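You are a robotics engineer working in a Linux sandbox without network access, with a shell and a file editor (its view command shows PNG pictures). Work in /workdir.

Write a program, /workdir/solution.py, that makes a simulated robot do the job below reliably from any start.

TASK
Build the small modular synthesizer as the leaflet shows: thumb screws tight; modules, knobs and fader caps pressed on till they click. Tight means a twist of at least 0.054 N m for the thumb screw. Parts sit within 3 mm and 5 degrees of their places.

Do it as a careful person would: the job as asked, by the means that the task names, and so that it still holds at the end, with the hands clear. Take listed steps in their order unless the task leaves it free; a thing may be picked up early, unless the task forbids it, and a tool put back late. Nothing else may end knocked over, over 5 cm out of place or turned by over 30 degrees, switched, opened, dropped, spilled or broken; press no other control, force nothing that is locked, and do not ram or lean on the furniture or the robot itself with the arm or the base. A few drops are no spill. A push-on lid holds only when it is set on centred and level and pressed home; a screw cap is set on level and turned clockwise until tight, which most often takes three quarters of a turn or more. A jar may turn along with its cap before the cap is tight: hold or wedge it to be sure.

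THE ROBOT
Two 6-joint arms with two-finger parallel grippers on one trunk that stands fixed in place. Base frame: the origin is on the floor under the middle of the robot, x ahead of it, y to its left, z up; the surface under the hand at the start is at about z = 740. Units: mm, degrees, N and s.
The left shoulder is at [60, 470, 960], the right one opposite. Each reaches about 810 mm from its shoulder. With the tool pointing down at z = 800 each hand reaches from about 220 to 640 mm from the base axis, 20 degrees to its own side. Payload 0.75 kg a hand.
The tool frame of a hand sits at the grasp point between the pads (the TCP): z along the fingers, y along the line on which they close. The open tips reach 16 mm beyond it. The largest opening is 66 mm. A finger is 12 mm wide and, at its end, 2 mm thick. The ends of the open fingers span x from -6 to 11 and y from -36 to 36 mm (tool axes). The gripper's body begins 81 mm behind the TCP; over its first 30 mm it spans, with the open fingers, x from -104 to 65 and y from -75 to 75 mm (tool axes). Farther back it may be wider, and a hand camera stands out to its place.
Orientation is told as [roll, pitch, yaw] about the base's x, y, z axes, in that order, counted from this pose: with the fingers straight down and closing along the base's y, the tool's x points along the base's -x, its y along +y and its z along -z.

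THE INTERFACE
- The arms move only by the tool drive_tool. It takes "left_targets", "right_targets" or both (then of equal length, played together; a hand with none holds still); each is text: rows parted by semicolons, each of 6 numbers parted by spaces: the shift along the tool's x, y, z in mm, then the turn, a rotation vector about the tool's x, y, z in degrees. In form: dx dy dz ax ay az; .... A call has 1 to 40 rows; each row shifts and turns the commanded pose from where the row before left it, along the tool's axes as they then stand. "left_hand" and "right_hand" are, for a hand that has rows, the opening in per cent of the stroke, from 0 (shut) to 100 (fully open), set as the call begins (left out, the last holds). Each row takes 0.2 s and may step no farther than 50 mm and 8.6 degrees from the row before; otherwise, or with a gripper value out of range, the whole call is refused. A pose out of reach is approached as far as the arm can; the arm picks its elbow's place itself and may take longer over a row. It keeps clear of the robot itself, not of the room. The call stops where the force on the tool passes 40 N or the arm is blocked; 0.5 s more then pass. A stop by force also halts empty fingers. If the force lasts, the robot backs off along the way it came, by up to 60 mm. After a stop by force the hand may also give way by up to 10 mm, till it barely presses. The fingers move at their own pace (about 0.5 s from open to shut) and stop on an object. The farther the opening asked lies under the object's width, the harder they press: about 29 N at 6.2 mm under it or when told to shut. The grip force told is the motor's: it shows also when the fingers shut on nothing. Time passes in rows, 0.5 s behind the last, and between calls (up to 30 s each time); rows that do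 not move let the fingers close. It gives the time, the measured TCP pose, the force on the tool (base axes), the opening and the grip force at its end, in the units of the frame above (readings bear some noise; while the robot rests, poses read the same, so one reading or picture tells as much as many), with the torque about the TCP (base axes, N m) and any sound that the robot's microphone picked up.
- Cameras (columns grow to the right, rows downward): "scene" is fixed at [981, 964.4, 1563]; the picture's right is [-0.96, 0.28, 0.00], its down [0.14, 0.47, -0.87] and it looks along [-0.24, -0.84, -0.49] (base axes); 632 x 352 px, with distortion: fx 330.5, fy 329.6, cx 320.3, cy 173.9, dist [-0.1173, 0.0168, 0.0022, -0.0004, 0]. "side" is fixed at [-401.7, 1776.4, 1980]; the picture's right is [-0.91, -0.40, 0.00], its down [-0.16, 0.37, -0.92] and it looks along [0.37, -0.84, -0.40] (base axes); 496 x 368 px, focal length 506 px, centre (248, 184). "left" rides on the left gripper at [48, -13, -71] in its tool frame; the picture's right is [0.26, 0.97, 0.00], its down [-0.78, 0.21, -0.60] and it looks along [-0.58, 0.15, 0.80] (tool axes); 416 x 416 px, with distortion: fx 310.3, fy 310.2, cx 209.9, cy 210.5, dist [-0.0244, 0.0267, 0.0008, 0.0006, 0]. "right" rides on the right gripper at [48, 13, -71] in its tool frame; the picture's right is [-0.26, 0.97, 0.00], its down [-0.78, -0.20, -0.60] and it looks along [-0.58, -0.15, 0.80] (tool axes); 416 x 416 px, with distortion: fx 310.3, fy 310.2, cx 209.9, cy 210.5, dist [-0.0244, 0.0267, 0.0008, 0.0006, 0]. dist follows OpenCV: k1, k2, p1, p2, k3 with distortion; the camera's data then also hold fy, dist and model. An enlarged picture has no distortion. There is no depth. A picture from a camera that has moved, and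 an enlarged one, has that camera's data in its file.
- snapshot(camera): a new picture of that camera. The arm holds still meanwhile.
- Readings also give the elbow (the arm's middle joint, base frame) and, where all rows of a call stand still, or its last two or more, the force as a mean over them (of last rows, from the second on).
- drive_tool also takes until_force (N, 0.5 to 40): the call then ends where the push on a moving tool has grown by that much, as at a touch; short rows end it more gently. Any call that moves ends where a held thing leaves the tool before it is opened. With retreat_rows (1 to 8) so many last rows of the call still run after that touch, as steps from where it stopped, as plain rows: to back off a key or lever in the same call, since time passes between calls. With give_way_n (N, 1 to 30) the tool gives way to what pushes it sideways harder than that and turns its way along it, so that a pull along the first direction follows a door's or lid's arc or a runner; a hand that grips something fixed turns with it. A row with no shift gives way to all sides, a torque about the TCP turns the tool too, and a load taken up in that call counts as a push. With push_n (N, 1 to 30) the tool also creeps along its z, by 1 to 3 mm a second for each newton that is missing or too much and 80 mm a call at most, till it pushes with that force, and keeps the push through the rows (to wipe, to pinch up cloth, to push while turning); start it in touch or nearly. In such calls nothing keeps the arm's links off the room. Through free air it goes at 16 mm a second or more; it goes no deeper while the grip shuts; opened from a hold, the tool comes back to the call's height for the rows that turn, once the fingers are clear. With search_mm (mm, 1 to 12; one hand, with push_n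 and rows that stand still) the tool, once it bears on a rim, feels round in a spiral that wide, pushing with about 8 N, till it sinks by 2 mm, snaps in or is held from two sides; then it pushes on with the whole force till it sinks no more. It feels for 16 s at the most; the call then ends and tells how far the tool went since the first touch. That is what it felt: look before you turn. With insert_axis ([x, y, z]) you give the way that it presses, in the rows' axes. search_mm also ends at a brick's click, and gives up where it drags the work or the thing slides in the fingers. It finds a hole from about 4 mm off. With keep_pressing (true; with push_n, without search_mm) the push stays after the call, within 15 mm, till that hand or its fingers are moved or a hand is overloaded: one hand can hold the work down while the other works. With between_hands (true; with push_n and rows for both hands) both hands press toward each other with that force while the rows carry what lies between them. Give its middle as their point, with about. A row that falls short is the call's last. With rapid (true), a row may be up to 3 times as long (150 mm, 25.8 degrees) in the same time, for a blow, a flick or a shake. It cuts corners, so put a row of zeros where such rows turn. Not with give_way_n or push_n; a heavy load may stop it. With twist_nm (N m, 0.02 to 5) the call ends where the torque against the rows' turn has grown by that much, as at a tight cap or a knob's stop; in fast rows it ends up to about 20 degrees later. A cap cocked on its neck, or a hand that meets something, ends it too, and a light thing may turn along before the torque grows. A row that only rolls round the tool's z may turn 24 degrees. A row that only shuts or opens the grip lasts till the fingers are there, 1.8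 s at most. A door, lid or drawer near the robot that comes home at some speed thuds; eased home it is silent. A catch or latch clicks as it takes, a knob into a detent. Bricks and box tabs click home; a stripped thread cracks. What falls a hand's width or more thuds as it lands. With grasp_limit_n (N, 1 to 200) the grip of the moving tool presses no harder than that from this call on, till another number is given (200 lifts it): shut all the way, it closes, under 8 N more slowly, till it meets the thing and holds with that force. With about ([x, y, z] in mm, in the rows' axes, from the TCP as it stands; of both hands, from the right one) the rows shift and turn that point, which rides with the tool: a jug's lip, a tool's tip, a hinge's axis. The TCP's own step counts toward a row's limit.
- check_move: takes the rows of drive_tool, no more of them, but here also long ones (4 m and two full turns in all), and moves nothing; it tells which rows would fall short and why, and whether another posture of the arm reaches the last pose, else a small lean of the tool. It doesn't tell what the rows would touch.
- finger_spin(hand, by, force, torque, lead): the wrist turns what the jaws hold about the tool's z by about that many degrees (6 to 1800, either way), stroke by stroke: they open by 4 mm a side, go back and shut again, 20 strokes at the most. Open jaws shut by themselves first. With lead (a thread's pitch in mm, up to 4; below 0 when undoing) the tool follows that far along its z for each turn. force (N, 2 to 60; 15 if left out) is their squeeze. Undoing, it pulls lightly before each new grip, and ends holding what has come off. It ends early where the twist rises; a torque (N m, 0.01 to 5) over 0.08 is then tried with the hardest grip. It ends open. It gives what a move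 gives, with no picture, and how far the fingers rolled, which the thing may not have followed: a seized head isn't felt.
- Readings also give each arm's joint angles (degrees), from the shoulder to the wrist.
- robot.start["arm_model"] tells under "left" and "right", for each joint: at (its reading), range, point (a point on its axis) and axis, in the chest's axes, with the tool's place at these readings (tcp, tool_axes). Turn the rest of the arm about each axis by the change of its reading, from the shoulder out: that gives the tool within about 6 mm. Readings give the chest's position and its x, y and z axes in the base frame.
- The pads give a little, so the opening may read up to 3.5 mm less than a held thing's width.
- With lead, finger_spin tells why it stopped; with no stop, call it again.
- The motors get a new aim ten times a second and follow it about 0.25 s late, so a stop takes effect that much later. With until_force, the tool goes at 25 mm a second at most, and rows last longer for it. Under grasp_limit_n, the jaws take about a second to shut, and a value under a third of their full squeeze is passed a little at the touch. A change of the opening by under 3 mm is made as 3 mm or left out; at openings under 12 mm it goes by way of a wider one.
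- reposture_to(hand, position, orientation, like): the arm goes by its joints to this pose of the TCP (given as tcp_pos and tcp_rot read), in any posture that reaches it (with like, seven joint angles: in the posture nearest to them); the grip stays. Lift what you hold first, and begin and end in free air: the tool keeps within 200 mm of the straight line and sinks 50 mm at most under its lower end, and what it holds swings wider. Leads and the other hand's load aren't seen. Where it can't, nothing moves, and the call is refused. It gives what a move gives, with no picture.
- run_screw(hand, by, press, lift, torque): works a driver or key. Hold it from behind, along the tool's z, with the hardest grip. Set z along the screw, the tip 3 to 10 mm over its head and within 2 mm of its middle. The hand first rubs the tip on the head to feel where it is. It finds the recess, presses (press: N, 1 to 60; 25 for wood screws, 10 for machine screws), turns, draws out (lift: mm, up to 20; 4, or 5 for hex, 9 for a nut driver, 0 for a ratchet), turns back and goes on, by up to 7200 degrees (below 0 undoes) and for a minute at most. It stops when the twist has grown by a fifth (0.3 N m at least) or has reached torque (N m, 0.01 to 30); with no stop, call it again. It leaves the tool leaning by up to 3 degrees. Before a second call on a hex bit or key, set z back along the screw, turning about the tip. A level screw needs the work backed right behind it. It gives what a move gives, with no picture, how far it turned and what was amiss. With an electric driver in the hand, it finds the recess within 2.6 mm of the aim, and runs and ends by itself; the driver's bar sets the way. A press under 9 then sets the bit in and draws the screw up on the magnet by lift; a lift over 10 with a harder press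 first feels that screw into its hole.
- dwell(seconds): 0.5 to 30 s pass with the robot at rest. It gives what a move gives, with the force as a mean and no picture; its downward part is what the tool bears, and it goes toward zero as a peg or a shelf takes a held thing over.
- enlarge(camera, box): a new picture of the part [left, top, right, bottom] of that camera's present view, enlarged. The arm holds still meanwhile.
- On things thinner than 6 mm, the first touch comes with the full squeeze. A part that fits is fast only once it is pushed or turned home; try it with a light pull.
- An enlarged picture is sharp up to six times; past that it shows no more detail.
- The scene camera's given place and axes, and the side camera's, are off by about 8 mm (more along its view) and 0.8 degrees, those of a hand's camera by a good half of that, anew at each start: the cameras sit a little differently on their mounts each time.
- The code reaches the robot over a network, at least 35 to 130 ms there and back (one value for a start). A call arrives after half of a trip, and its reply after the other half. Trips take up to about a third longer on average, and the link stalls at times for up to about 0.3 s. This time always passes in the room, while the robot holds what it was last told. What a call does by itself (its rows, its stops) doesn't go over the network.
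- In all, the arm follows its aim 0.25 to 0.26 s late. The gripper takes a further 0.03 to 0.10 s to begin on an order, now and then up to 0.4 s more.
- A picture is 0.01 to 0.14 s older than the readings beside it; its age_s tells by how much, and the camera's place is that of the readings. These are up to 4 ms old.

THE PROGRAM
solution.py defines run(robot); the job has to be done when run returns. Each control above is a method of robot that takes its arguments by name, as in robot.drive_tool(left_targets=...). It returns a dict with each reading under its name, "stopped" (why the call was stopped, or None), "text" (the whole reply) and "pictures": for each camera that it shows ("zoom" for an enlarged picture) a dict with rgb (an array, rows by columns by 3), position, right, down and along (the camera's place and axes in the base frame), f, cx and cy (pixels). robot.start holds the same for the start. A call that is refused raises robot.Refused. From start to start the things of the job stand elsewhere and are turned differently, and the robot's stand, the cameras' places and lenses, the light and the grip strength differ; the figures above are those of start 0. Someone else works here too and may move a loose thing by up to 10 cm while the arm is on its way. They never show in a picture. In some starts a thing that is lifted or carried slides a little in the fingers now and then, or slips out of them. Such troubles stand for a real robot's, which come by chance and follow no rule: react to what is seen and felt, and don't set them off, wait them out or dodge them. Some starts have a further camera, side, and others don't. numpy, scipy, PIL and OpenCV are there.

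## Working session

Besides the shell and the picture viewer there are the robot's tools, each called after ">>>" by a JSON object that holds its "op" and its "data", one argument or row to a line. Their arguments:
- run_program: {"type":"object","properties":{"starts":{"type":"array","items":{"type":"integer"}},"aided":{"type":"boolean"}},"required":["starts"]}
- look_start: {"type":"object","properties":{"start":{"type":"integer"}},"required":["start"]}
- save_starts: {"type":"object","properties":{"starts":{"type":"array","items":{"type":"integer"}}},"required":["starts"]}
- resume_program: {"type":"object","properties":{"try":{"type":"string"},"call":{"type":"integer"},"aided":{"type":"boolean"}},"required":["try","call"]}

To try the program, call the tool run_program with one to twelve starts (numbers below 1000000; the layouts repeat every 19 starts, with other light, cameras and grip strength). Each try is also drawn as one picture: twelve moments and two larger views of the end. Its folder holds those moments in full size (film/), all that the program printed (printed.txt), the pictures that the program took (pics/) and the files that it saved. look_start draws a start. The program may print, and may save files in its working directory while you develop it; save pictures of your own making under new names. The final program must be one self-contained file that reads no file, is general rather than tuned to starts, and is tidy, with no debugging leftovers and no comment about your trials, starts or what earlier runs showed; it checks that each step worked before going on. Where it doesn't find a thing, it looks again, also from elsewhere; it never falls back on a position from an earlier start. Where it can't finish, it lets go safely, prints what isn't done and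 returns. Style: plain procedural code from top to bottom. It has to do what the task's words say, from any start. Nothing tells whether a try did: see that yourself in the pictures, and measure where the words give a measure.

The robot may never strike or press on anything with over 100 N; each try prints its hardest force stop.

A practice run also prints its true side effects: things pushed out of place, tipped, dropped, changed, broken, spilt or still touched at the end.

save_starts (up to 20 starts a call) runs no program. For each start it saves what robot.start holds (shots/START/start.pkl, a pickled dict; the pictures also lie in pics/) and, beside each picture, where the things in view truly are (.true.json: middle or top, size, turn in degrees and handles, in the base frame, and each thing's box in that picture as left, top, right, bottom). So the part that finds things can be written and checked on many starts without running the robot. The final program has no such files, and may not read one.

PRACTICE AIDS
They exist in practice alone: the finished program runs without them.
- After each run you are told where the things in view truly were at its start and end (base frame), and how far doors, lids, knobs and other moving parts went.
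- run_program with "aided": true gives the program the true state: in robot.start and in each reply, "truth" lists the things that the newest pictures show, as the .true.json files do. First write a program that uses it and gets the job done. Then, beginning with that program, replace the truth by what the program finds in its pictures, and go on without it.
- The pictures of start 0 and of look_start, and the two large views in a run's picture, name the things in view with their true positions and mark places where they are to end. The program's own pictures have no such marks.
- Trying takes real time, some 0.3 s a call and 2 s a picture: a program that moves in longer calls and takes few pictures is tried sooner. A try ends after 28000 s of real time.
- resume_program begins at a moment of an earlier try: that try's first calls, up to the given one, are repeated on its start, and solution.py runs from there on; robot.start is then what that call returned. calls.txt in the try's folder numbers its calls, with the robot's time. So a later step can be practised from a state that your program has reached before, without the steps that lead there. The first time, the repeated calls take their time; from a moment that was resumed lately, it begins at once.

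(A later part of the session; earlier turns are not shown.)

>>> {"op": "run_program", "data": {
  "starts": [76,78,83,87,88,92,94,81,84,85,89,93],
  "aided": true
}}

```text
start 76: the program ran to its end; ended at 2673 s after 1922 calls; force stops 0; side effects: none; picture: runs/031_start76/film.png
truly, at the start (base frame, mm): small synthesizer case middle [456.0, 41.0, 762.0], turned -92.0 degrees; walnut cheek middle [438.0, -255.0, 772.0], turned 0.0 degrees; walnut cheek middle [498.0, -255.0, 772.0], turned 0.0 degrees; oscillator module middle [329.0, 330.0, 773.0], turned 0.0 degrees; filter module middle [462.0, 330.0, 773.0], turned 0.0 degrees; envelope module middle [526.0, 330.0, 773.0], turned 0.0 degrees; mixer module middle [260.0, 330.0, 773.0], turned 0.0 degrees; output module middle [398.0, 330.0, 773.0], turned 0.0 degrees; thumb screw middle [408.0, -211.0, 755.0], turned 62.0 degrees; thumb screw middle [406.0, -294.0, 755.0], turned 37.0 degrees; knob board middle [380.0, -255.0, 750.0], turned -90.0 degrees; yellow plug middle [671.0, -416.0, 751.0], turned 0.0 degrees; yellow patch lead middle [691.0, -310.0, 748.0]; yellow plug middle [711.0, -416.0, 751.0], turned 0.0 degrees; black cable mat middle [730.0, -335.0, 742.0], turned -90.0 degrees; module holder middle [395.0, 330.0, 757.0], turned 0.0 degrees
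truly, at the end (base frame, mm): small synthesizer case middle [450.0, 39.0, 762.0], turned -92.0 degrees; walnut cheek middle [445.0, -101.0, 771.0], turned -92.0 degrees; walnut cheek middle [455.0, 179.0, 771.0], turned 88.0 degrees; oscillator module middle [453.0, 137.0, 783.0], turned -92.0 degrees; filter module middle [451.0, 83.0, 783.0], turned -92.0 degrees; envelope module middle [449.0, 34.0, 783.0], turned -92.0 degrees; mixer module middle [448.0, -14.0, 783.0], turned -91.0 degrees; output module middle [446.0, -63.0, 783.0], turned -92.0 degrees; thumb screw middle [391.0, -12.0, 788.0], turned 0.0 degrees; thumb screw middle [392.0, 36.0, 788.0], turned -2.0 degrees; thumb screw middle [394.0, 85.0, 788.0], turned 127.0 degrees; thumb screw middle [389.0, -61.0, 788.0], turned 36.0 degrees; red topped knob middle [473.0, 136.0, 797.0], turned -41.0 degrees; red topped knob middle [439.0, 137.0, 797.0], turned 172.0 degrees; blue topped knob middle [437.0, 84.0, 797.0], turned -85.0 degrees; blue topped knob middle [471.0, 82.0, 797.0], turned -117.0 degrees
Mishap: the board is not found
Mishap: the white module isn't fast
Mishap: the grasp of the screw failed
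Mishap: the screw couldn't be grasped where it lay
Mishap: the screw couldn't be grasped where it lay
Mishap: stopped in row 3 (right hand): the held thing left the tool; the commanded pose is now the measured one
Mishap: the grasp of the screw failed
Mishap: the grasp of the screw failed
The synthesizer is built.

start 78: the program ran to its end; ended at 1866 s after 1326 calls; force stops 0; side effects: none; picture: runs/031_start78/film.png
truly, at the start (base frame, mm): small synthesizer case middle [520.0, 35.0, 762.0], turned -74.0 degrees; walnut cheek middle [538.0, -255.0, 772.0], turned 0.0 degrees; walnut cheek middle [680.0, -264.0, 768.0], turned 104.0 degrees; oscillator module middle [429.0, 328.0, 773.0], turned 1.0 degrees; filter module middle [562.0, 331.0, 773.0], turned 1.0 degrees; envelope module middle [625.0, 332.0, 773.0], turned 1.0 degrees; mixer module middle [360.0, 326.0, 773.0], turned 1.0 degrees; output module middle [498.0, 329.0, 773.0], turned 1.0 degrees; thumb screw middle [505.0, -213.0, 755.0], turned -9.0 degrees; thumb screw middle [475.0, -219.0, 763.0], turned -90.0 degrees; thumb screw middle [504.0, -249.0, 755.0], turned 54.0 degrees; thumb screw middle [475.0, -291.0, 763.0], turned -90.0 degrees; thumb screw middle [503.0, -337.0, 755.0], turned 42.0 degrees; red topped knob middle [356.0, -322.0, 757.0], turned 177.0 degrees; red topped knob middle [430.0, -284.0, 757.0], turned 42.0 degrees; blue topped knob middle [571.0, -256.0, 757.0], turned -166.0 degrees
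truly, at the end (base frame, mm): small synthesizer case middle [516.0, 33.0, 762.0], turned -74.0 degrees; walnut cheek middle [555.0, -102.0, 771.0], turned 106.0 degrees; walnut cheek middle [477.0, 168.0, 771.0], turned -74.0 degrees; oscillator module middle [489.0, 127.0, 783.0], turned -74.0 degrees; filter module middle [504.0, 75.0, 783.0], turned -74.0 degrees; envelope module middle [517.0, 28.0, 783.0], turned -74.0 degrees; mixer module middle [531.0, -19.0, 783.0], turned -74.0 degrees; output module middle [545.0, -66.0, 783.0], turned -74.0 degrees; thumb screw middle [463.0, 12.0, 788.0], turned -127.0 degrees; thumb screw middle [449.0, 59.0, 788.0], turned -129.0 degrees; thumb screw middle [476.0, -35.0, 788.0], turned -36.0 degrees; thumb screw middle [434.0, 111.0, 788.0], turned -82.0 degrees; thumb screw middle [488.0, -349.0, 755.0], turned 47.0 degrees; red topped knob middle [344.0, -324.0, 757.0], turned 174.0 degrees; red topped knob middle [420.0, -289.0, 757.0], turned 40.0 degrees; yellow topped knob middle [408.0, -334.0, 757.0], turned -92.0 degrees
Mishap: a place is out of reach
Mishap: the grasp of the screw failed
Mishap: the screw couldn't be grasped where it lay
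Mishap: stopped in row 4 (right hand): the held thing left the tool; the commanded pose is now the measured one
Mishap: the screw couldn't be grasped where it lay
Mishap: stopped in row 4 (right hand): the held thing left the tool; the commanded pose is now the measured one
Mishap: stopped in row 2 (right hand): the held thing left the tool; the commanded pose is now the measured one
Mishap: stopped in row 4 (right hand): the held thing left the tool; the commanded pose is now the measured one
Not done: screw, red knob, red knob, blue knob, blue knob, yellow knob, white knob, cap, cap

start 83: the program ran to its end; ended at 2829 s after 1794 calls; force stops 0; side effects: none; picture: runs/031_start83/film.png
truly, at the start (base frame, mm): small synthesizer case middle [433.0, 38.0, 762.0], turned -81.0 degrees; walnut cheek middle [438.0, -255.0, 772.0], turned 0.0 degrees; walnut cheek middle [598.0, -295.0, 751.0], turned 0.0 degrees; oscillator module middle [337.0, 329.0, 773.0], turned 5.0 degrees; filter module middle [470.0, 340.0, 773.0], turned 5.0 degrees; envelope module middle [592.0, 367.0, 763.0], turned 155.0 degrees; mixer module middle [269.0, 324.0, 773.0], turned 5.0 degrees; output module middle [406.0, 335.0, 773.0], turned 5.0 degrees; thumb screw middle [405.0, -305.0, 755.0], turned -3.0 degrees; thumb screw middle [375.0, -219.0, 763.0], turned -90.0 degrees; thumb screw middle [375.0, -255.0, 763.0], turned -90.0 degrees; thumb screw middle [375.0, -291.0, 763.0], turned -90.0 degrees; thumb screw middle [348.0, -172.0, 755.0], turned 146.0 degrees; red topped knob middle [320.0, -280.0, 757.0], turned -90.0 degrees; yellow topped knob middle [320.0, -330.0, 757.0], turned -90.0 degrees; green fader cap middle [320.0, -230.0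, 757.0], turned -90.0 degrees
truly, at the end (base frame, mm): small synthesizer case middle [429.0, 37.0, 762.0], turned -81.0 degrees; walnut cheek middle [452.0, -102.0, 771.0], turned -81.0 degrees; walnut cheek middle [407.0, 175.0, 771.0], turned 99.0 degrees; oscillator module middle [414.0, 133.0, 783.0], turned -82.0 degrees; filter module middle [422.0, 80.0, 783.0], turned -81.0 degrees; envelope module middle [430.0, 32.0, 783.0], turned -81.0 degrees; mixer module middle [438.0, -17.0, 783.0], turned -81.0 degrees; output module middle [445.0, -65.0, 783.0], turned -81.0 degrees; thumb screw middle [381.0, -26.0, 788.0], turned -127.0 degrees; thumb screw middle [366.0, 71.0, 788.0], turned 178.0 degrees; thumb screw middle [374.0, 23.0, 788.0], turned -155.0 degrees; thumb screw middle [538.0, -411.0, 746.0], turned 1.0 degrees; module holder middle [403.0, 335.0, 757.0], turned 5.0 degrees; knob board middle [375.0, -256.0, 750.0], turned -90.0 degrees; yellow plug middle [671.0, -416.0, 751.0], turned 0.0 degrees; red plug middle [671.0, 486.0, 751.0], turned 0.0 degrees
Mishap: the blue module isn't fast
Mishap: the screw couldn't be grasped where it lay
Mishap: stopped in row 4 (right hand): the held thing left the tool; the commanded pose is now the measured one
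Mishap: stopped in row 3 (right hand): the held thing left the tool; the commanded pose is now the measured one
Mishap: the screw doesn't go into the rack
Mishap: no screw is found
Mishap: no screw is found
Mishap: no screw is found
Not done: screw, red knob, red knob, blue knob, blue knob, yellow knob, white knob, cap, cap

start 87: the program ran to its end; ended at 2572 s after 1851 calls; force stops 0; side effects: none; picture: runs/031_start87/film.png
truly, at the start (base frame, mm): small synthesizer case middle [460.0, 87.0, 762.0], turned -94.0 degrees; walnut cheek middle [438.0, -205.0, 772.0], turned 0.0 degrees; walnut cheek middle [560.0, -196.0, 748.0], turned -1.0 degrees; oscillator module middle [329.0, 360.0, 773.0], turned 0.0 degrees; filter module middle [462.0, 360.0, 773.0], turned 0.0 degrees; envelope module middle [526.0, 360.0, 773.0], turned 0.0 degrees; mixer module middle [260.0, 360.0, 773.0], turned 0.0 degrees; output module middle [398.0, 360.0, 773.0], turned 0.0 degrees; thumb screw middle [375.0, -133.0, 763.0], turned -90.0 degrees; thumb screw middle [404.0, -165.0, 756.0], turned -73.0 degrees; thumb screw middle [344.0, -247.0, 756.0], turned 115.0 degrees; thumb screw middle [403.0, -127.0, 756.0], turned 103.0 degrees; thumb screw middle [375.0, -277.0, 763.0], turned -90.0 degrees; red topped knob middle [320.0, -230.0, 757.0], turned -90.0 degrees; blue topped knob middle [516.0, -318.0, 748.0], turned -180.0 degrees; blue topped knob middle [338.0, -140.0, 757.0], turned 41.0 degrees
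truly, at the end (base frame, mm): small synthesizer case middle [452.0, 88.0, 762.0], turned -94.0 degrees; walnut cheek middle [442.0, -52.0, 771.0], turned 86.0 degrees; walnut cheek middle [464.0, 227.0, 771.0], turned 85.0 degrees; oscillator module middle [460.0, 185.0, 783.0], turned -94.0 degrees; filter module middle [456.0, 131.0, 783.0], turned -95.0 degrees; envelope module middle [452.0, 83.0, 783.0], turned -94.0 degrees; mixer module middle [448.0, 34.0, 783.0], turned -95.0 degrees; output module middle [444.0, -15.0, 783.0], turned -95.0 degrees; thumb screw middle [395.0, 87.0, 788.0], turned -5.0 degrees; thumb screw middle [391.0, 38.0, 788.0], turned -132.0 degrees; thumb screw middle [399.0, 136.0, 788.0], turned 19.0 degrees; red topped knob middle [480.0, 183.0, 797.0], turned -11.0 degrees; red topped knob middle [446.0, 186.0, 797.0], turned -104.0 degrees; blue topped knob middle [442.0, 132.0, 797.0], turned 179.0 degrees; blue topped knob middle [476.0, 130.0, 797.0], turned -75.0 degrees; yellow topped knob middle [472.0, 81.0, 797.0], turned 165.0 degrees
Mishap: the grasp of the red knob failed
The synthesizer is built.

start 88: the program ran to its end; ended at 2277 s after 1693 calls; force stops 0; side effects: none; picture: runs/031_start88/film.png
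truly, at the start (base frame, mm): small synthesizer case middle [450.0, 23.0, 762.0], turned -82.0 degrees; walnut cheek middle [438.0, -255.0, 772.0], turned 0.0 degrees; walnut cheek middle [591.0, -272.0, 763.0], turned -152.0 degrees; oscillator module middle [333.0, 362.0, 773.0], turned -8.0 degrees; filter module middle [465.0, 343.0, 773.0], turned -8.0 degrees; envelope module middle [528.0, 334.0, 773.0], turned -8.0 degrees; mixer module middle [265.0, 372.0, 773.0], turned -8.0 degrees; output module middle [402.0, 352.0, 773.0], turned -8.0 degrees; thumb screw middle [397.0, -254.0, 756.0], turned 168.0 degrees; thumb screw middle [408.0, -340.0, 756.0], turned -101.0 degrees; thumb screw middle [375.0, -291.0, 763.0], turned -90.0 degrees; thumb screw middle [375.0, -327.0, 763.0], turned -90.0 degrees; green fader cap middle [475.0, -373.0, 749.0], turned -84.0 degrees; knob board middle [380.0, -255.0, 750.0], turned -90.0 degrees; module holder middle [399.0, 352.0, 757.0], turned -8.0 degrees; yellow patch lead middle [691.0, -310.0, 748.0]
truly, at the end (base frame, mm): small synthesizer case middle [443.0, 22.0, 762.0], turned -82.0 degrees; walnut cheek middle [462.0, -117.0, 771.0], turned 98.0 degrees; walnut cheek middle [423.0, 161.0, 771.0], turned -82.0 degrees; oscillator module middle [429.0, 118.0, 783.0], turned -82.0 degrees; filter module middle [436.0, 65.0, 783.0], turned -82.0 degrees; envelope module middle [443.0, 17.0, 783.0], turned -82.0 degrees; mixer module middle [450.0, -32.0, 783.0], turned -82.0 degrees; output module middle [457.0, -80.0, 783.0], turned -82.0 degrees; thumb screw middle [387.0, 9.0, 788.0], turned -180.0 degrees; thumb screw middle [394.0, -40.0, 788.0], turned -165.0 degrees; thumb screw middle [380.0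, 57.0, 788.0], turned -116.0 degrees; red topped knob middle [449.0, 121.0, 797.0], turned 43.0 degrees; red topped knob middle [415.0, 116.0, 797.0], turned -86.0 degrees; blue topped knob middle [423.0, 63.0, 797.0], turned 3.0 degrees; blue topped knob middle [456.0, 68.0, 797.0], turned 166.0 degrees; yellow topped knob middle [463.0, 20.0, 797.0], turned 147.0 degrees
Mishap: the grasp of the white knob failed
The synthesizer is built.

start 92: the program ran to its end; ended at 2895 s after 2100 calls; force stops 0; side effects: none; picture: runs/031_start92/film.png
truly, at the start (base frame, mm): small synthesizer case middle [498.0, -10.0, 762.0], turned -97.0 degrees; walnut cheek middle [488.0, -305.0, 772.0], turned 0.0 degrees; walnut cheek middle [652.0, -310.0, 763.0], turned -162.0 degrees; oscillator module middle [384.0, 270.0, 773.0], turned 4.0 degrees; filter module middle [516.0, 280.0, 773.0], turned 4.0 degrees; envelope module middle [580.0, 284.0, 773.0], turned 4.0 degrees; mixer module middle [315.0, 265.0, 773.0], turned 4.0 degrees; output module middle [452.0, 275.0, 773.0], turned 4.0 degrees; thumb screw middle [449.0, -230.0, 756.0], turned -173.0 degrees; thumb screw middle [425.0, -269.0, 763.0], turned -90.0 degrees; thumb screw middle [459.0, -343.0, 756.0], turned -70.0 degrees; thumb screw middle [425.0, -341.0, 763.0], turned -90.0 degrees; thumb screw middle [450.0, -386.0, 756.0], turned 129.0 degrees; red topped knob middle [370.0, -330.0, 757.0], turned -90.0 degrees; blue topped knob middle [360.0, -419.0, 748.0], turned 132.0 degrees; yellow topped knob middle [370.0, -380.0, 757.0], turned -90.0 degrees
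truly, at the end (base frame, mm): small synthesizer case middle [493.0, -15.0, 762.0], turned -96.0 degrees; walnut cheek middle [480.0, -155.0, 771.0], turned -96.0 degrees; walnut cheek middle [507.0, 124.0, 771.0], turned -96.0 degrees; oscillator module middle [503.0, 82.0, 783.0], turned -96.0 degrees; filter module middle [498.0, 28.0, 783.0], turned -96.0 degrees; envelope module middle [493.0, -20.0, 783.0], turned -95.0 degrees; mixer module middle [488.0, -69.0, 783.0], turned -95.0 degrees; output module middle [483.0, -117.0, 783.0], turned -95.0 degrees; thumb screw middle [436.0, -15.0, 788.0], turned 18.0 degrees; thumb screw middle [446.0, 87.0, 788.0], turned 170.0 degrees; thumb screw middle [431.0, -63.0, 788.0], turned -40.0 degrees; thumb screw middle [441.0, 34.0, 788.0], turned -150.0 degrees; red topped knob middle [523.0, 80.0, 797.0], turned -92.0 degrees; red topped knob middle [489.0, 83.0, 797.0], turned 128.0 degrees; blue topped knob middle [484.0, 30.0, 797.0], turned 178.0 degrees; blue topped knob middle [518.0, 26.0, 797.0], turned 179.0 degrees
Mishap: the green module slipped out of the fingers
Mishap: the screw doesn't go into the rack
Mishap: the screw doesn't go into the rack
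Mishap: the screw doesn't go into the rack
Mishap: the screw doesn't go into the rack
Mishap: the screw doesn't go into the rack
Mishap: no screw is found
The synthesizer is built.

start 94: the program ran to its end; ended at 2328 s after 1715 calls; force stops 0; side effects: none; picture: runs/031_start94/film.png
truly, at the start (base frame, mm): small synthesizer case middle [468.0, 84.0, 762.0], turned -71.0 degrees; walnut cheek middle [488.0, -205.0, 772.0], turned 0.0 degrees; walnut cheek middle [548.0, -272.0, 772.0], turned -179.0 degrees; oscillator module middle [389.0, 339.0, 773.0], turned 0.0 degrees; filter module middle [522.0, 339.0, 773.0], turned 0.0 degrees; envelope module middle [649.0, 358.0, 764.0], turned 90.0 degrees; mixer module middle [320.0, 340.0, 773.0], turned 0.0 degrees; output module middle [458.0, 339.0, 773.0], turned 0.0 degrees; thumb screw middle [425.0, -133.0, 763.0], turned -90.0 degrees; thumb screw middle [456.0, -125.0, 755.0], turned -46.0 degrees; thumb screw middle [425.0, -205.0, 763.0], turned -90.0 degrees; thumb screw middle [425.0, -241.0, 763.0], turned -90.0 degrees; thumb screw middle [425.0, -277.0, 763.0], turned -90.0 degrees; red topped knob middle [392.0, -207.0, 757.0], turned -83.0 degrees; blue topped knob middle [324.0, -322.0, 748.0], turned 3.0 degrees; blue topped knob middle [370.0, -130.0, 757.0], turned -90.0 degrees
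truly, at the end (base frame, mm): small synthesizer case middle [461.0, 85.0, 762.0], turned -72.0 degrees; walnut cheek middle [506.0, -48.0, 771.0], turned -71.0 degrees; walnut cheek middle [417.0, 219.0, 771.0], turned 108.0 degrees; oscillator module middle [431.0, 178.0, 783.0], turned -72.0 degrees; filter module middle [448.0, 127.0, 783.0], turned -72.0 degrees; envelope module middle [463.0, 80.0, 783.0], turned -72.0 degrees; mixer module middle [478.0, 34.0, 783.0], turned -72.0 degrees; output module middle [494.0, -12.0, 783.0], turned -72.0 degrees; thumb screw middle [393.0, 109.0, 788.0], turned -63.0 degrees; thumb screw middle [409.0, 62.0, 788.0], turned -88.0 degrees; thumb screw middle [424.0, 16.0, 788.0], turned -94.0 degrees; red topped knob middle [450.0, 184.0, 797.0], turned -106.0 degrees; red topped knob middle [417.0, 173.0, 797.0], turned -82.0 degrees; blue topped knob middle [434.0, 122.0, 797.0], turned -167.0 degrees; blue topped knob middle [467.0, 133.0, 797.0], turned -8.0 degrees; yellow topped knob middle [482.0, 86.0, 797.0], turned 43.0 degrees
The synthesizer is built.

start 81: the program ran to its end; ended at 2238 s after 1638 calls; force stops 0; side effects: none; picture: runs/031_start81/film.png
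truly, at the start (base frame, mm): small synthesizer case middle [451.0, 83.0, 762.0], turned -80.0 degrees; walnut cheek middle [488.0, -205.0, 772.0], turned 0.0 degrees; walnut cheek middle [630.0, -243.0, 763.0], turned -20.0 degrees; oscillator module middle [385.0, 350.0, 773.0], turned 1.0 degrees; filter module middle [518.0, 353.0, 773.0], turned 1.0 degrees; envelope module middle [642.0, 443.0, 759.0], turned 179.0 degrees; mixer module middle [316.0, 348.0, 773.0], turned 1.0 degrees; output module middle [454.0, 351.0, 773.0], turned 1.0 degrees; thumb screw middle [425.0, -133.0, 763.0], turned -90.0 degrees; thumb screw middle [425.0, -169.0, 763.0], turned -90.0 degrees; thumb screw middle [425.0, -205.0, 763.0], turned -90.0 degrees; thumb screw middle [425.0, -241.0, 763.0], turned -90.0 degrees; thumb screw middle [425.0, -277.0, 763.0], turned -90.0 degrees; red topped knob middle [370.0, -230.0, 757.0], turned -90.0 degrees; blue topped knob middle [548.0, -318.0, 748.0], turned -4.0 degrees; blue topped knob middle [370.0, -130.0, 757.0], turned -90.0 degrees
truly, at the end (base frame, mm): small synthesizer case middle [448.0, 82.0, 762.0], turned -80.0 degrees; walnut cheek middle [474.0, -55.0, 771.0], turned 100.0 degrees; walnut cheek middle [423.0, 221.0, 771.0], turned 100.0 degrees; oscillator module middle [431.0, 178.0, 783.0], turned -80.0 degrees; filter module middle [440.0, 126.0, 783.0], turned -80.0 degrees; envelope module middle [449.0, 78.0, 783.0], turned -80.0 degrees; mixer module middle [458.0, 30.0, 783.0], turned -80.0 degrees; output module middle [467.0, -18.0, 783.0], turned -79.0 degrees; thumb screw middle [384.0, 115.0, 788.0], turned -179.0 degrees; thumb screw middle [393.0, 67.0, 788.0], turned -85.0 degrees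; thumb screw middle [402.0, 19.0, 788.0], turned 110.0 degrees; red topped knob middle [450.0, 182.0, 797.0], turned 149.0 degrees; red topped knob middle [417.0, 176.0, 797.0], turned 159.0 degrees; blue topped knob middle [426.0, 123.0, 797.0], turned 143.0 degrees; blue topped knob middle [460.0, 129.0, 797.0], turned -103.0 degrees; yellow topped knob middle [469.0, 81.0, 797.0], turned 164.0 degrees
Mishap: the screw is not between the fingers
The synthesizer is built.

start 84: the program ran to its end; ended at 2654 s after 1928 calls; force stops 0; side effects: none; picture: runs/031_start84/film.png
truly, at the start (base frame, mm): small synthesizer case middle [433.0, 43.0, 762.0], turned -99.0 degrees; walnut cheek middle [438.0, -255.0, 772.0], turned 0.0 degrees; walnut cheek middle [545.0, -314.0, 769.0], turned 152.0 degrees; oscillator module middle [324.0, 329.0, 773.0], turned -7.0 degrees; filter module middle [456.0, 313.0, 773.0], turned -7.0 degrees; envelope module middle [599.0, 339.0, 759.0], turned 128.0 degrees; mixer module middle [255.0, 337.0, 773.0], turned -7.0 degrees; output module middle [392.0, 321.0, 773.0], turned -7.0 degrees; thumb screw middle [408.0, -180.0, 755.0], turned -151.0 degrees; thumb screw middle [403.0, -252.0, 755.0], turned -74.0 degrees; thumb screw middle [403.0, -289.0, 755.0], turned -105.0 degrees; thumb screw middle [375.0, -327.0, 763.0], turned -90.0 degrees; red topped knob middle [417.0, -350.0, 757.0], turned -116.0 degrees; green fader cap middle [372.0, -369.0, 746.0], turned 173.0 degrees; knob board middle [380.0, -255.0, 750.0], turned -90.0 degrees; module holder middle [389.0, 321.0, 757.0], turned -7.0 degrees
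truly, at the end (base frame, mm): small synthesizer case middle [428.0, 43.0, 762.0], turned -99.0 degrees; walnut cheek middle [407.0, -96.0, 771.0], turned 81.0 degrees; walnut cheek middle [450.0, 182.0, 771.0], turned 81.0 degrees; oscillator module middle [443.0, 140.0, 783.0], turned -99.0 degrees; filter module middle [435.0, 86.0, 783.0], turned -99.0 degrees; envelope module middle [427.0, 38.0, 783.0], turned -99.0 degrees; mixer module middle [420.0, -10.0, 783.0], turned -99.0 degrees; output module middle [413.0, -58.0, 783.0], turned -99.0 degrees; thumb screw middle [378.0, 95.0, 788.0], turned 128.0 degrees; thumb screw middle [371.0, 47.0, 788.0], turned -77.0 degrees; thumb screw middle [364.0, -1.0, 788.0], turned -43.0 degrees; red topped knob middle [429.0, 142.0, 797.0], turned -18.0 degrees; red topped knob middle [463.0, 137.0, 797.0], turned 167.0 degrees; blue topped knob middle [421.0, 89.0, 797.0], turned 27.0 degrees; blue topped knob middle [455.0, 83.0, 797.0], turned 125.0 degrees; yellow topped knob middle [447.0, 35.0, 797.0], turned -135.0 degrees
Mishap: the cheek slipped out of the fingers
Mishap: a place is out of reach
Mishap: the screw doesn't go into the rack
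Mishap: stopped in row 3 (right hand): the held thing left the tool; the commanded pose is now the measured one
Mishap: the grasp of the screw failed
Mishap: stopped in row 1 (right hand): the held thing left the tool; the commanded pose is now the measured one
The synthesizer is built.

start 85: the program ran to its end; ended at 5285 s after 3335 calls; force stops 1, the hardest at 40 N; side effects: none; picture: runs/031_start85/film.png
truly, at the start (base frame, mm): small synthesizer case middle [492.0, 144.0, 762.0], turned -87.0 degrees; walnut cheek middle [488.0, -155.0, 772.0], turned 0.0 degrees; walnut cheek middle [621.0, -158.0, 763.0], turned 15.0 degrees; oscillator module middle [376.0, 406.0, 773.0], turned 3.0 degrees; filter module middle [508.0, 412.0, 773.0], turned 3.0 degrees; envelope module middle [596.0, 512.0, 759.0], turned -88.0 degrees; mixer module middle [307.0, 403.0, 773.0], turned 3.0 degrees; output module middle [444.0, 409.0, 773.0], turned 3.0 degrees; thumb screw middle [446.0, -76.0, 756.0], turned 155.0 degrees; thumb screw middle [455.0, -216.0, 756.0], turned -131.0 degrees; thumb screw middle [457.0, -116.0, 756.0], turned -141.0 degrees; thumb screw middle [425.0, -191.0, 763.0], turned -90.0 degrees; thumb screw middle [425.0, -227.0, 763.0], turned -90.0 degrees; red topped knob middle [302.0, -154.0, 757.0], turned 0.0 degrees; red topped knob middle [370.0, -180.0, 757.0], turned -90.0 degrees; blue topped knob middle [310.0, -264.0, 748.0], turned 106.0 degrees
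truly, at the end (base frame, mm): small synthesizer case middle [465.0, 148.0, 762.0], turned -90.0 degrees; walnut cheek middle [464.0, 7.0, 771.0], turned -90.0 degrees; walnut cheek middle [466.0, 288.0, 771.0], turned 90.0 degrees; oscillator module middle [465.0, 246.0, 783.0], turned -90.0 degrees; filter module middle [465.0, 192.0, 783.0], turned -90.0 degrees; envelope module middle [465.0, 143.0, 783.0], turned -90.0 degrees; mixer module middle [464.0, 94.0, 783.0], turned -90.0 degrees; output module middle [464.0, 45.0, 783.0], turned -90.0 degrees; thumb screw middle [433.0, -417.0, 746.0], turned 1.0 degrees; green fader cap middle [375.0, -271.0, 746.0], turned -154.0 degrees; green fader cap middle [372.0, -127.0, 757.0], turned -90.0 degrees; module holder middle [442.0, 409.0, 757.0], turned 3.0 degrees; knob board middle [430.0, -154.0, 750.0], turned -90.0 degrees
Mishap: the green module isn't fast
Mishap: the screw slipped out of the fingers
Mishap: the grasp of the screw failed
Mishap: no screw is found
Mishap: no screw is found
Mishap: no screw is found
Mishap: no screw is found
Mishap: no screw is found
Mishap: no screw is found
Mishap: no screw is found
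Mishap: no screw is found
Mishap: stopped in row 1 (left hand): the force on the tool passed its limit at 40 N (the readings are from after the stop); the commanded pose is now the measured one
Not done: screw, red knob, red knob, blue knob, blue knob, yellow knob, white knob, cap, cap

start 89: the program ran to its end; ended at 2610 s after 1840 calls; force stops 0; side effects: none; picture: runs/031_start89/film.png
truly, at the start (base frame, mm): small synthesizer case middle [419.0, -81.0, 762.0], turned -90.0 degrees; walnut cheek middle [488.0, -355.0, 772.0], turned 0.0 degrees; walnut cheek middle [635.0, -302.0, 763.0], turned -178.0 degrees; oscillator module middle [376.0, 241.0, 773.0], turned 9.0 degrees; filter module middle [507.0, 262.0, 773.0], turned 9.0 degrees; envelope module middle [630.0, 339.0, 759.0], turned -142.0 degrees; mixer module middle [308.0, 230.0, 773.0], turned 9.0 degrees; output module middle [444.0, 252.0, 773.0], turned 9.0 degrees; thumb screw middle [455.0, -363.0, 755.0], turned 80.0 degrees; thumb screw middle [454.0, -285.0, 755.0], turned 68.0 degrees; thumb screw middle [404.0, -360.0, 755.0], turned -168.0 degrees; thumb screw middle [425.0, -391.0, 763.0], turned -90.0 degrees; thumb screw middle [406.0, -430.0, 756.0], turned -8.0 degrees; red topped knob middle [315.0, -330.0, 757.0], turned -90.0 degrees; red topped knob middle [370.0, -380.0, 757.0], turned -90.0 degrees; blue topped knob middle [365.0, -482.0, 748.0], turned 166.0 degrees
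truly, at the end (base frame, mm): small synthesizer case middle [417.0, -86.0, 762.0], turned -90.0 degrees; walnut cheek middle [418.0, -226.0, 771.0], turned -90.0 degrees; walnut cheek middle [417.0, 55.0, 771.0], turned -90.0 degrees; oscillator module middle [417.0, 12.0, 783.0], turned -90.0 degrees; filter module middle [417.0, -42.0, 783.0], turned -89.0 degrees; envelope module middle [417.0, -91.0, 783.0], turned -89.0 degrees; mixer module middle [418.0, -139.0, 783.0], turned -89.0 degrees; output module middle [418.0, -188.0, 783.0], turned -89.0 degrees; thumb screw middle [360.0, -91.0, 788.0], turned -141.0 degrees; thumb screw middle [360.0, -42.0, 788.0], turned -143.0 degrees; thumb screw middle [361.0, -189.0, 788.0], turned 166.0 degrees; thumb screw middle [360.0, 11.0, 788.0], turned 84.0 degrees; thumb screw middle [361.0, -140.0, 788.0], turned -175.0 degrees; red topped knob middle [437.0, 12.0, 797.0], turned 23.0 degrees; red topped knob middle [403.0, 12.0, 797.0], turned -173.0 degrees; blue topped knob middle [403.0, -42.0, 797.0], turned 38.0 degrees
Mishap: the grasp of the yellow module failed
Mishap: stopped in row 4 (right hand): the held thing left the tool; the commanded pose is now the measured one
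Mishap: stopped in row 3 (right hand): the held thing left the tool; the commanded pose is now the measured one
Mishap: the screw couldn't be grasped where it lay
Mishap: the screw couldn't be grasped where it lay
Mishap: the screw couldn't be grasped where it lay
The synthesizer is built.

start 93: the program ran to its end; ended at 2688 s after 2013 calls; force stops 0; side effects: none; picture: runs/031_start93/film.png
truly, at the start (base frame, mm): small synthesizer case middle [420.0, -11.0, 762.0], turned -97.0 degrees; walnut cheek middle [438.0, -305.0, 772.0], turned 0.0 degrees; walnut cheek middle [571.0, -286.0, 748.0], turned -9.0 degrees; oscillator module middle [329.0, 279.0, 773.0], turned 15.0 degrees; filter module middle [457.0, 314.0, 773.0], turned 15.0 degrees; envelope module middle [519.0, 331.0, 773.0], turned 15.0 degrees; mixer module middle [262.0, 261.0, 773.0], turned 15.0 degrees; output module middle [395.0, 297.0, 773.0], turned 15.0 degrees; thumb screw middle [403.0, -383.0, 755.0], turned 61.0 degrees; thumb screw middle [398.0, -300.0, 755.0], turned 42.0 degrees; red topped knob middle [316.0, -318.0, 757.0], turned -8.0 degrees; blue topped knob middle [262.0, -273.0, 757.0], turned -117.0 degrees; blue topped knob middle [320.0, -230.0, 757.0], turned -90.0 degrees; yellow topped knob middle [320.0, -380.0, 757.0], turned -90.0 degrees; white topped knob middle [275.0, -186.0, 748.0], turned -174.0 degrees; green fader cap middle [429.0, -421.0, 748.0], turned -95.0 degrees
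truly, at the end (base frame, mm): small synthesizer case middle [416.0, -14.0, 762.0], turned -96.0 degrees; walnut cheek middle [401.0, -153.0, 771.0], turned 83.0 degrees; walnut cheek middle [432.0, 126.0, 771.0], turned 83.0 degrees; oscillator module middle [427.0, 83.0, 783.0], turned -96.0 degrees; filter module middle [421.0, 30.0, 783.0], turned -96.0 degrees; envelope module middle [416.0, -19.0, 783.0], turned -96.0 degrees; mixer module middle [410.0, -67.0, 783.0], turned -96.0 degrees; output module middle [405.0, -116.0, 783.0], turned -96.0 degrees; thumb screw middle [364.0, 36.0, 788.0], turned -58.0 degrees; thumb screw middle [354.0, -61.0, 788.0], turned -61.0 degrees; thumb screw middle [359.0, -12.0, 788.0], turned 105.0 degrees; thumb screw middle [348.0, -109.0, 788.0], turned -128.0 degrees; thumb screw middle [370.0, 90.0, 788.0], turned 107.0 degrees; red topped knob middle [413.0, 85.0, 797.0], turned 16.0 degrees; red topped knob middle [447.0, 81.0, 797.0], turned -3.0 degrees; blue topped knob middle [407.0, 31.0, 797.0], turned 135.0 degrees
Mishap: the screw slipped out of the fingers
Mishap: the screw couldn't be grasped where it lay
Mishap: the screw couldn't be grasped where it lay
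Mishap: the screw couldn't be grasped where it lay
Mishap: the grasp of the screw failed
Mishap: the screw doesn't go into the rack
Mishap: the screw couldn't be grasped where it lay
The synthesizer is built.
```

```bash
cd /workdir && ls && wc -l src/* && ls runs | tail -15
```

```text
build.py
dev
lsthings.py
m.py
pics
runs
shots
solution.py
src
src_025
src_026
src_028
src_031
start0
v
    18 src/00_head.py
   202 src/10_geometry.py
    80 src/20_parts.py
   137 src/30_frames.py
   250 src/40_vision.py
   158 src/50_motion.py
   129 src/55_paths.py
   141 src/60_find.py
   279 src/65_survey.py
   124 src/70_plan.py
    51 src/75_case.py
   316 src/80_hands.py
   187 src/90_job.py
  2072 total
028_start74
029_start39
030_start43
031_start76
031_start78
031_start81
031_start83
031_start84
031_start85
031_start87
031_start88
031_start89
031_start92
031_start93
031_start94
```

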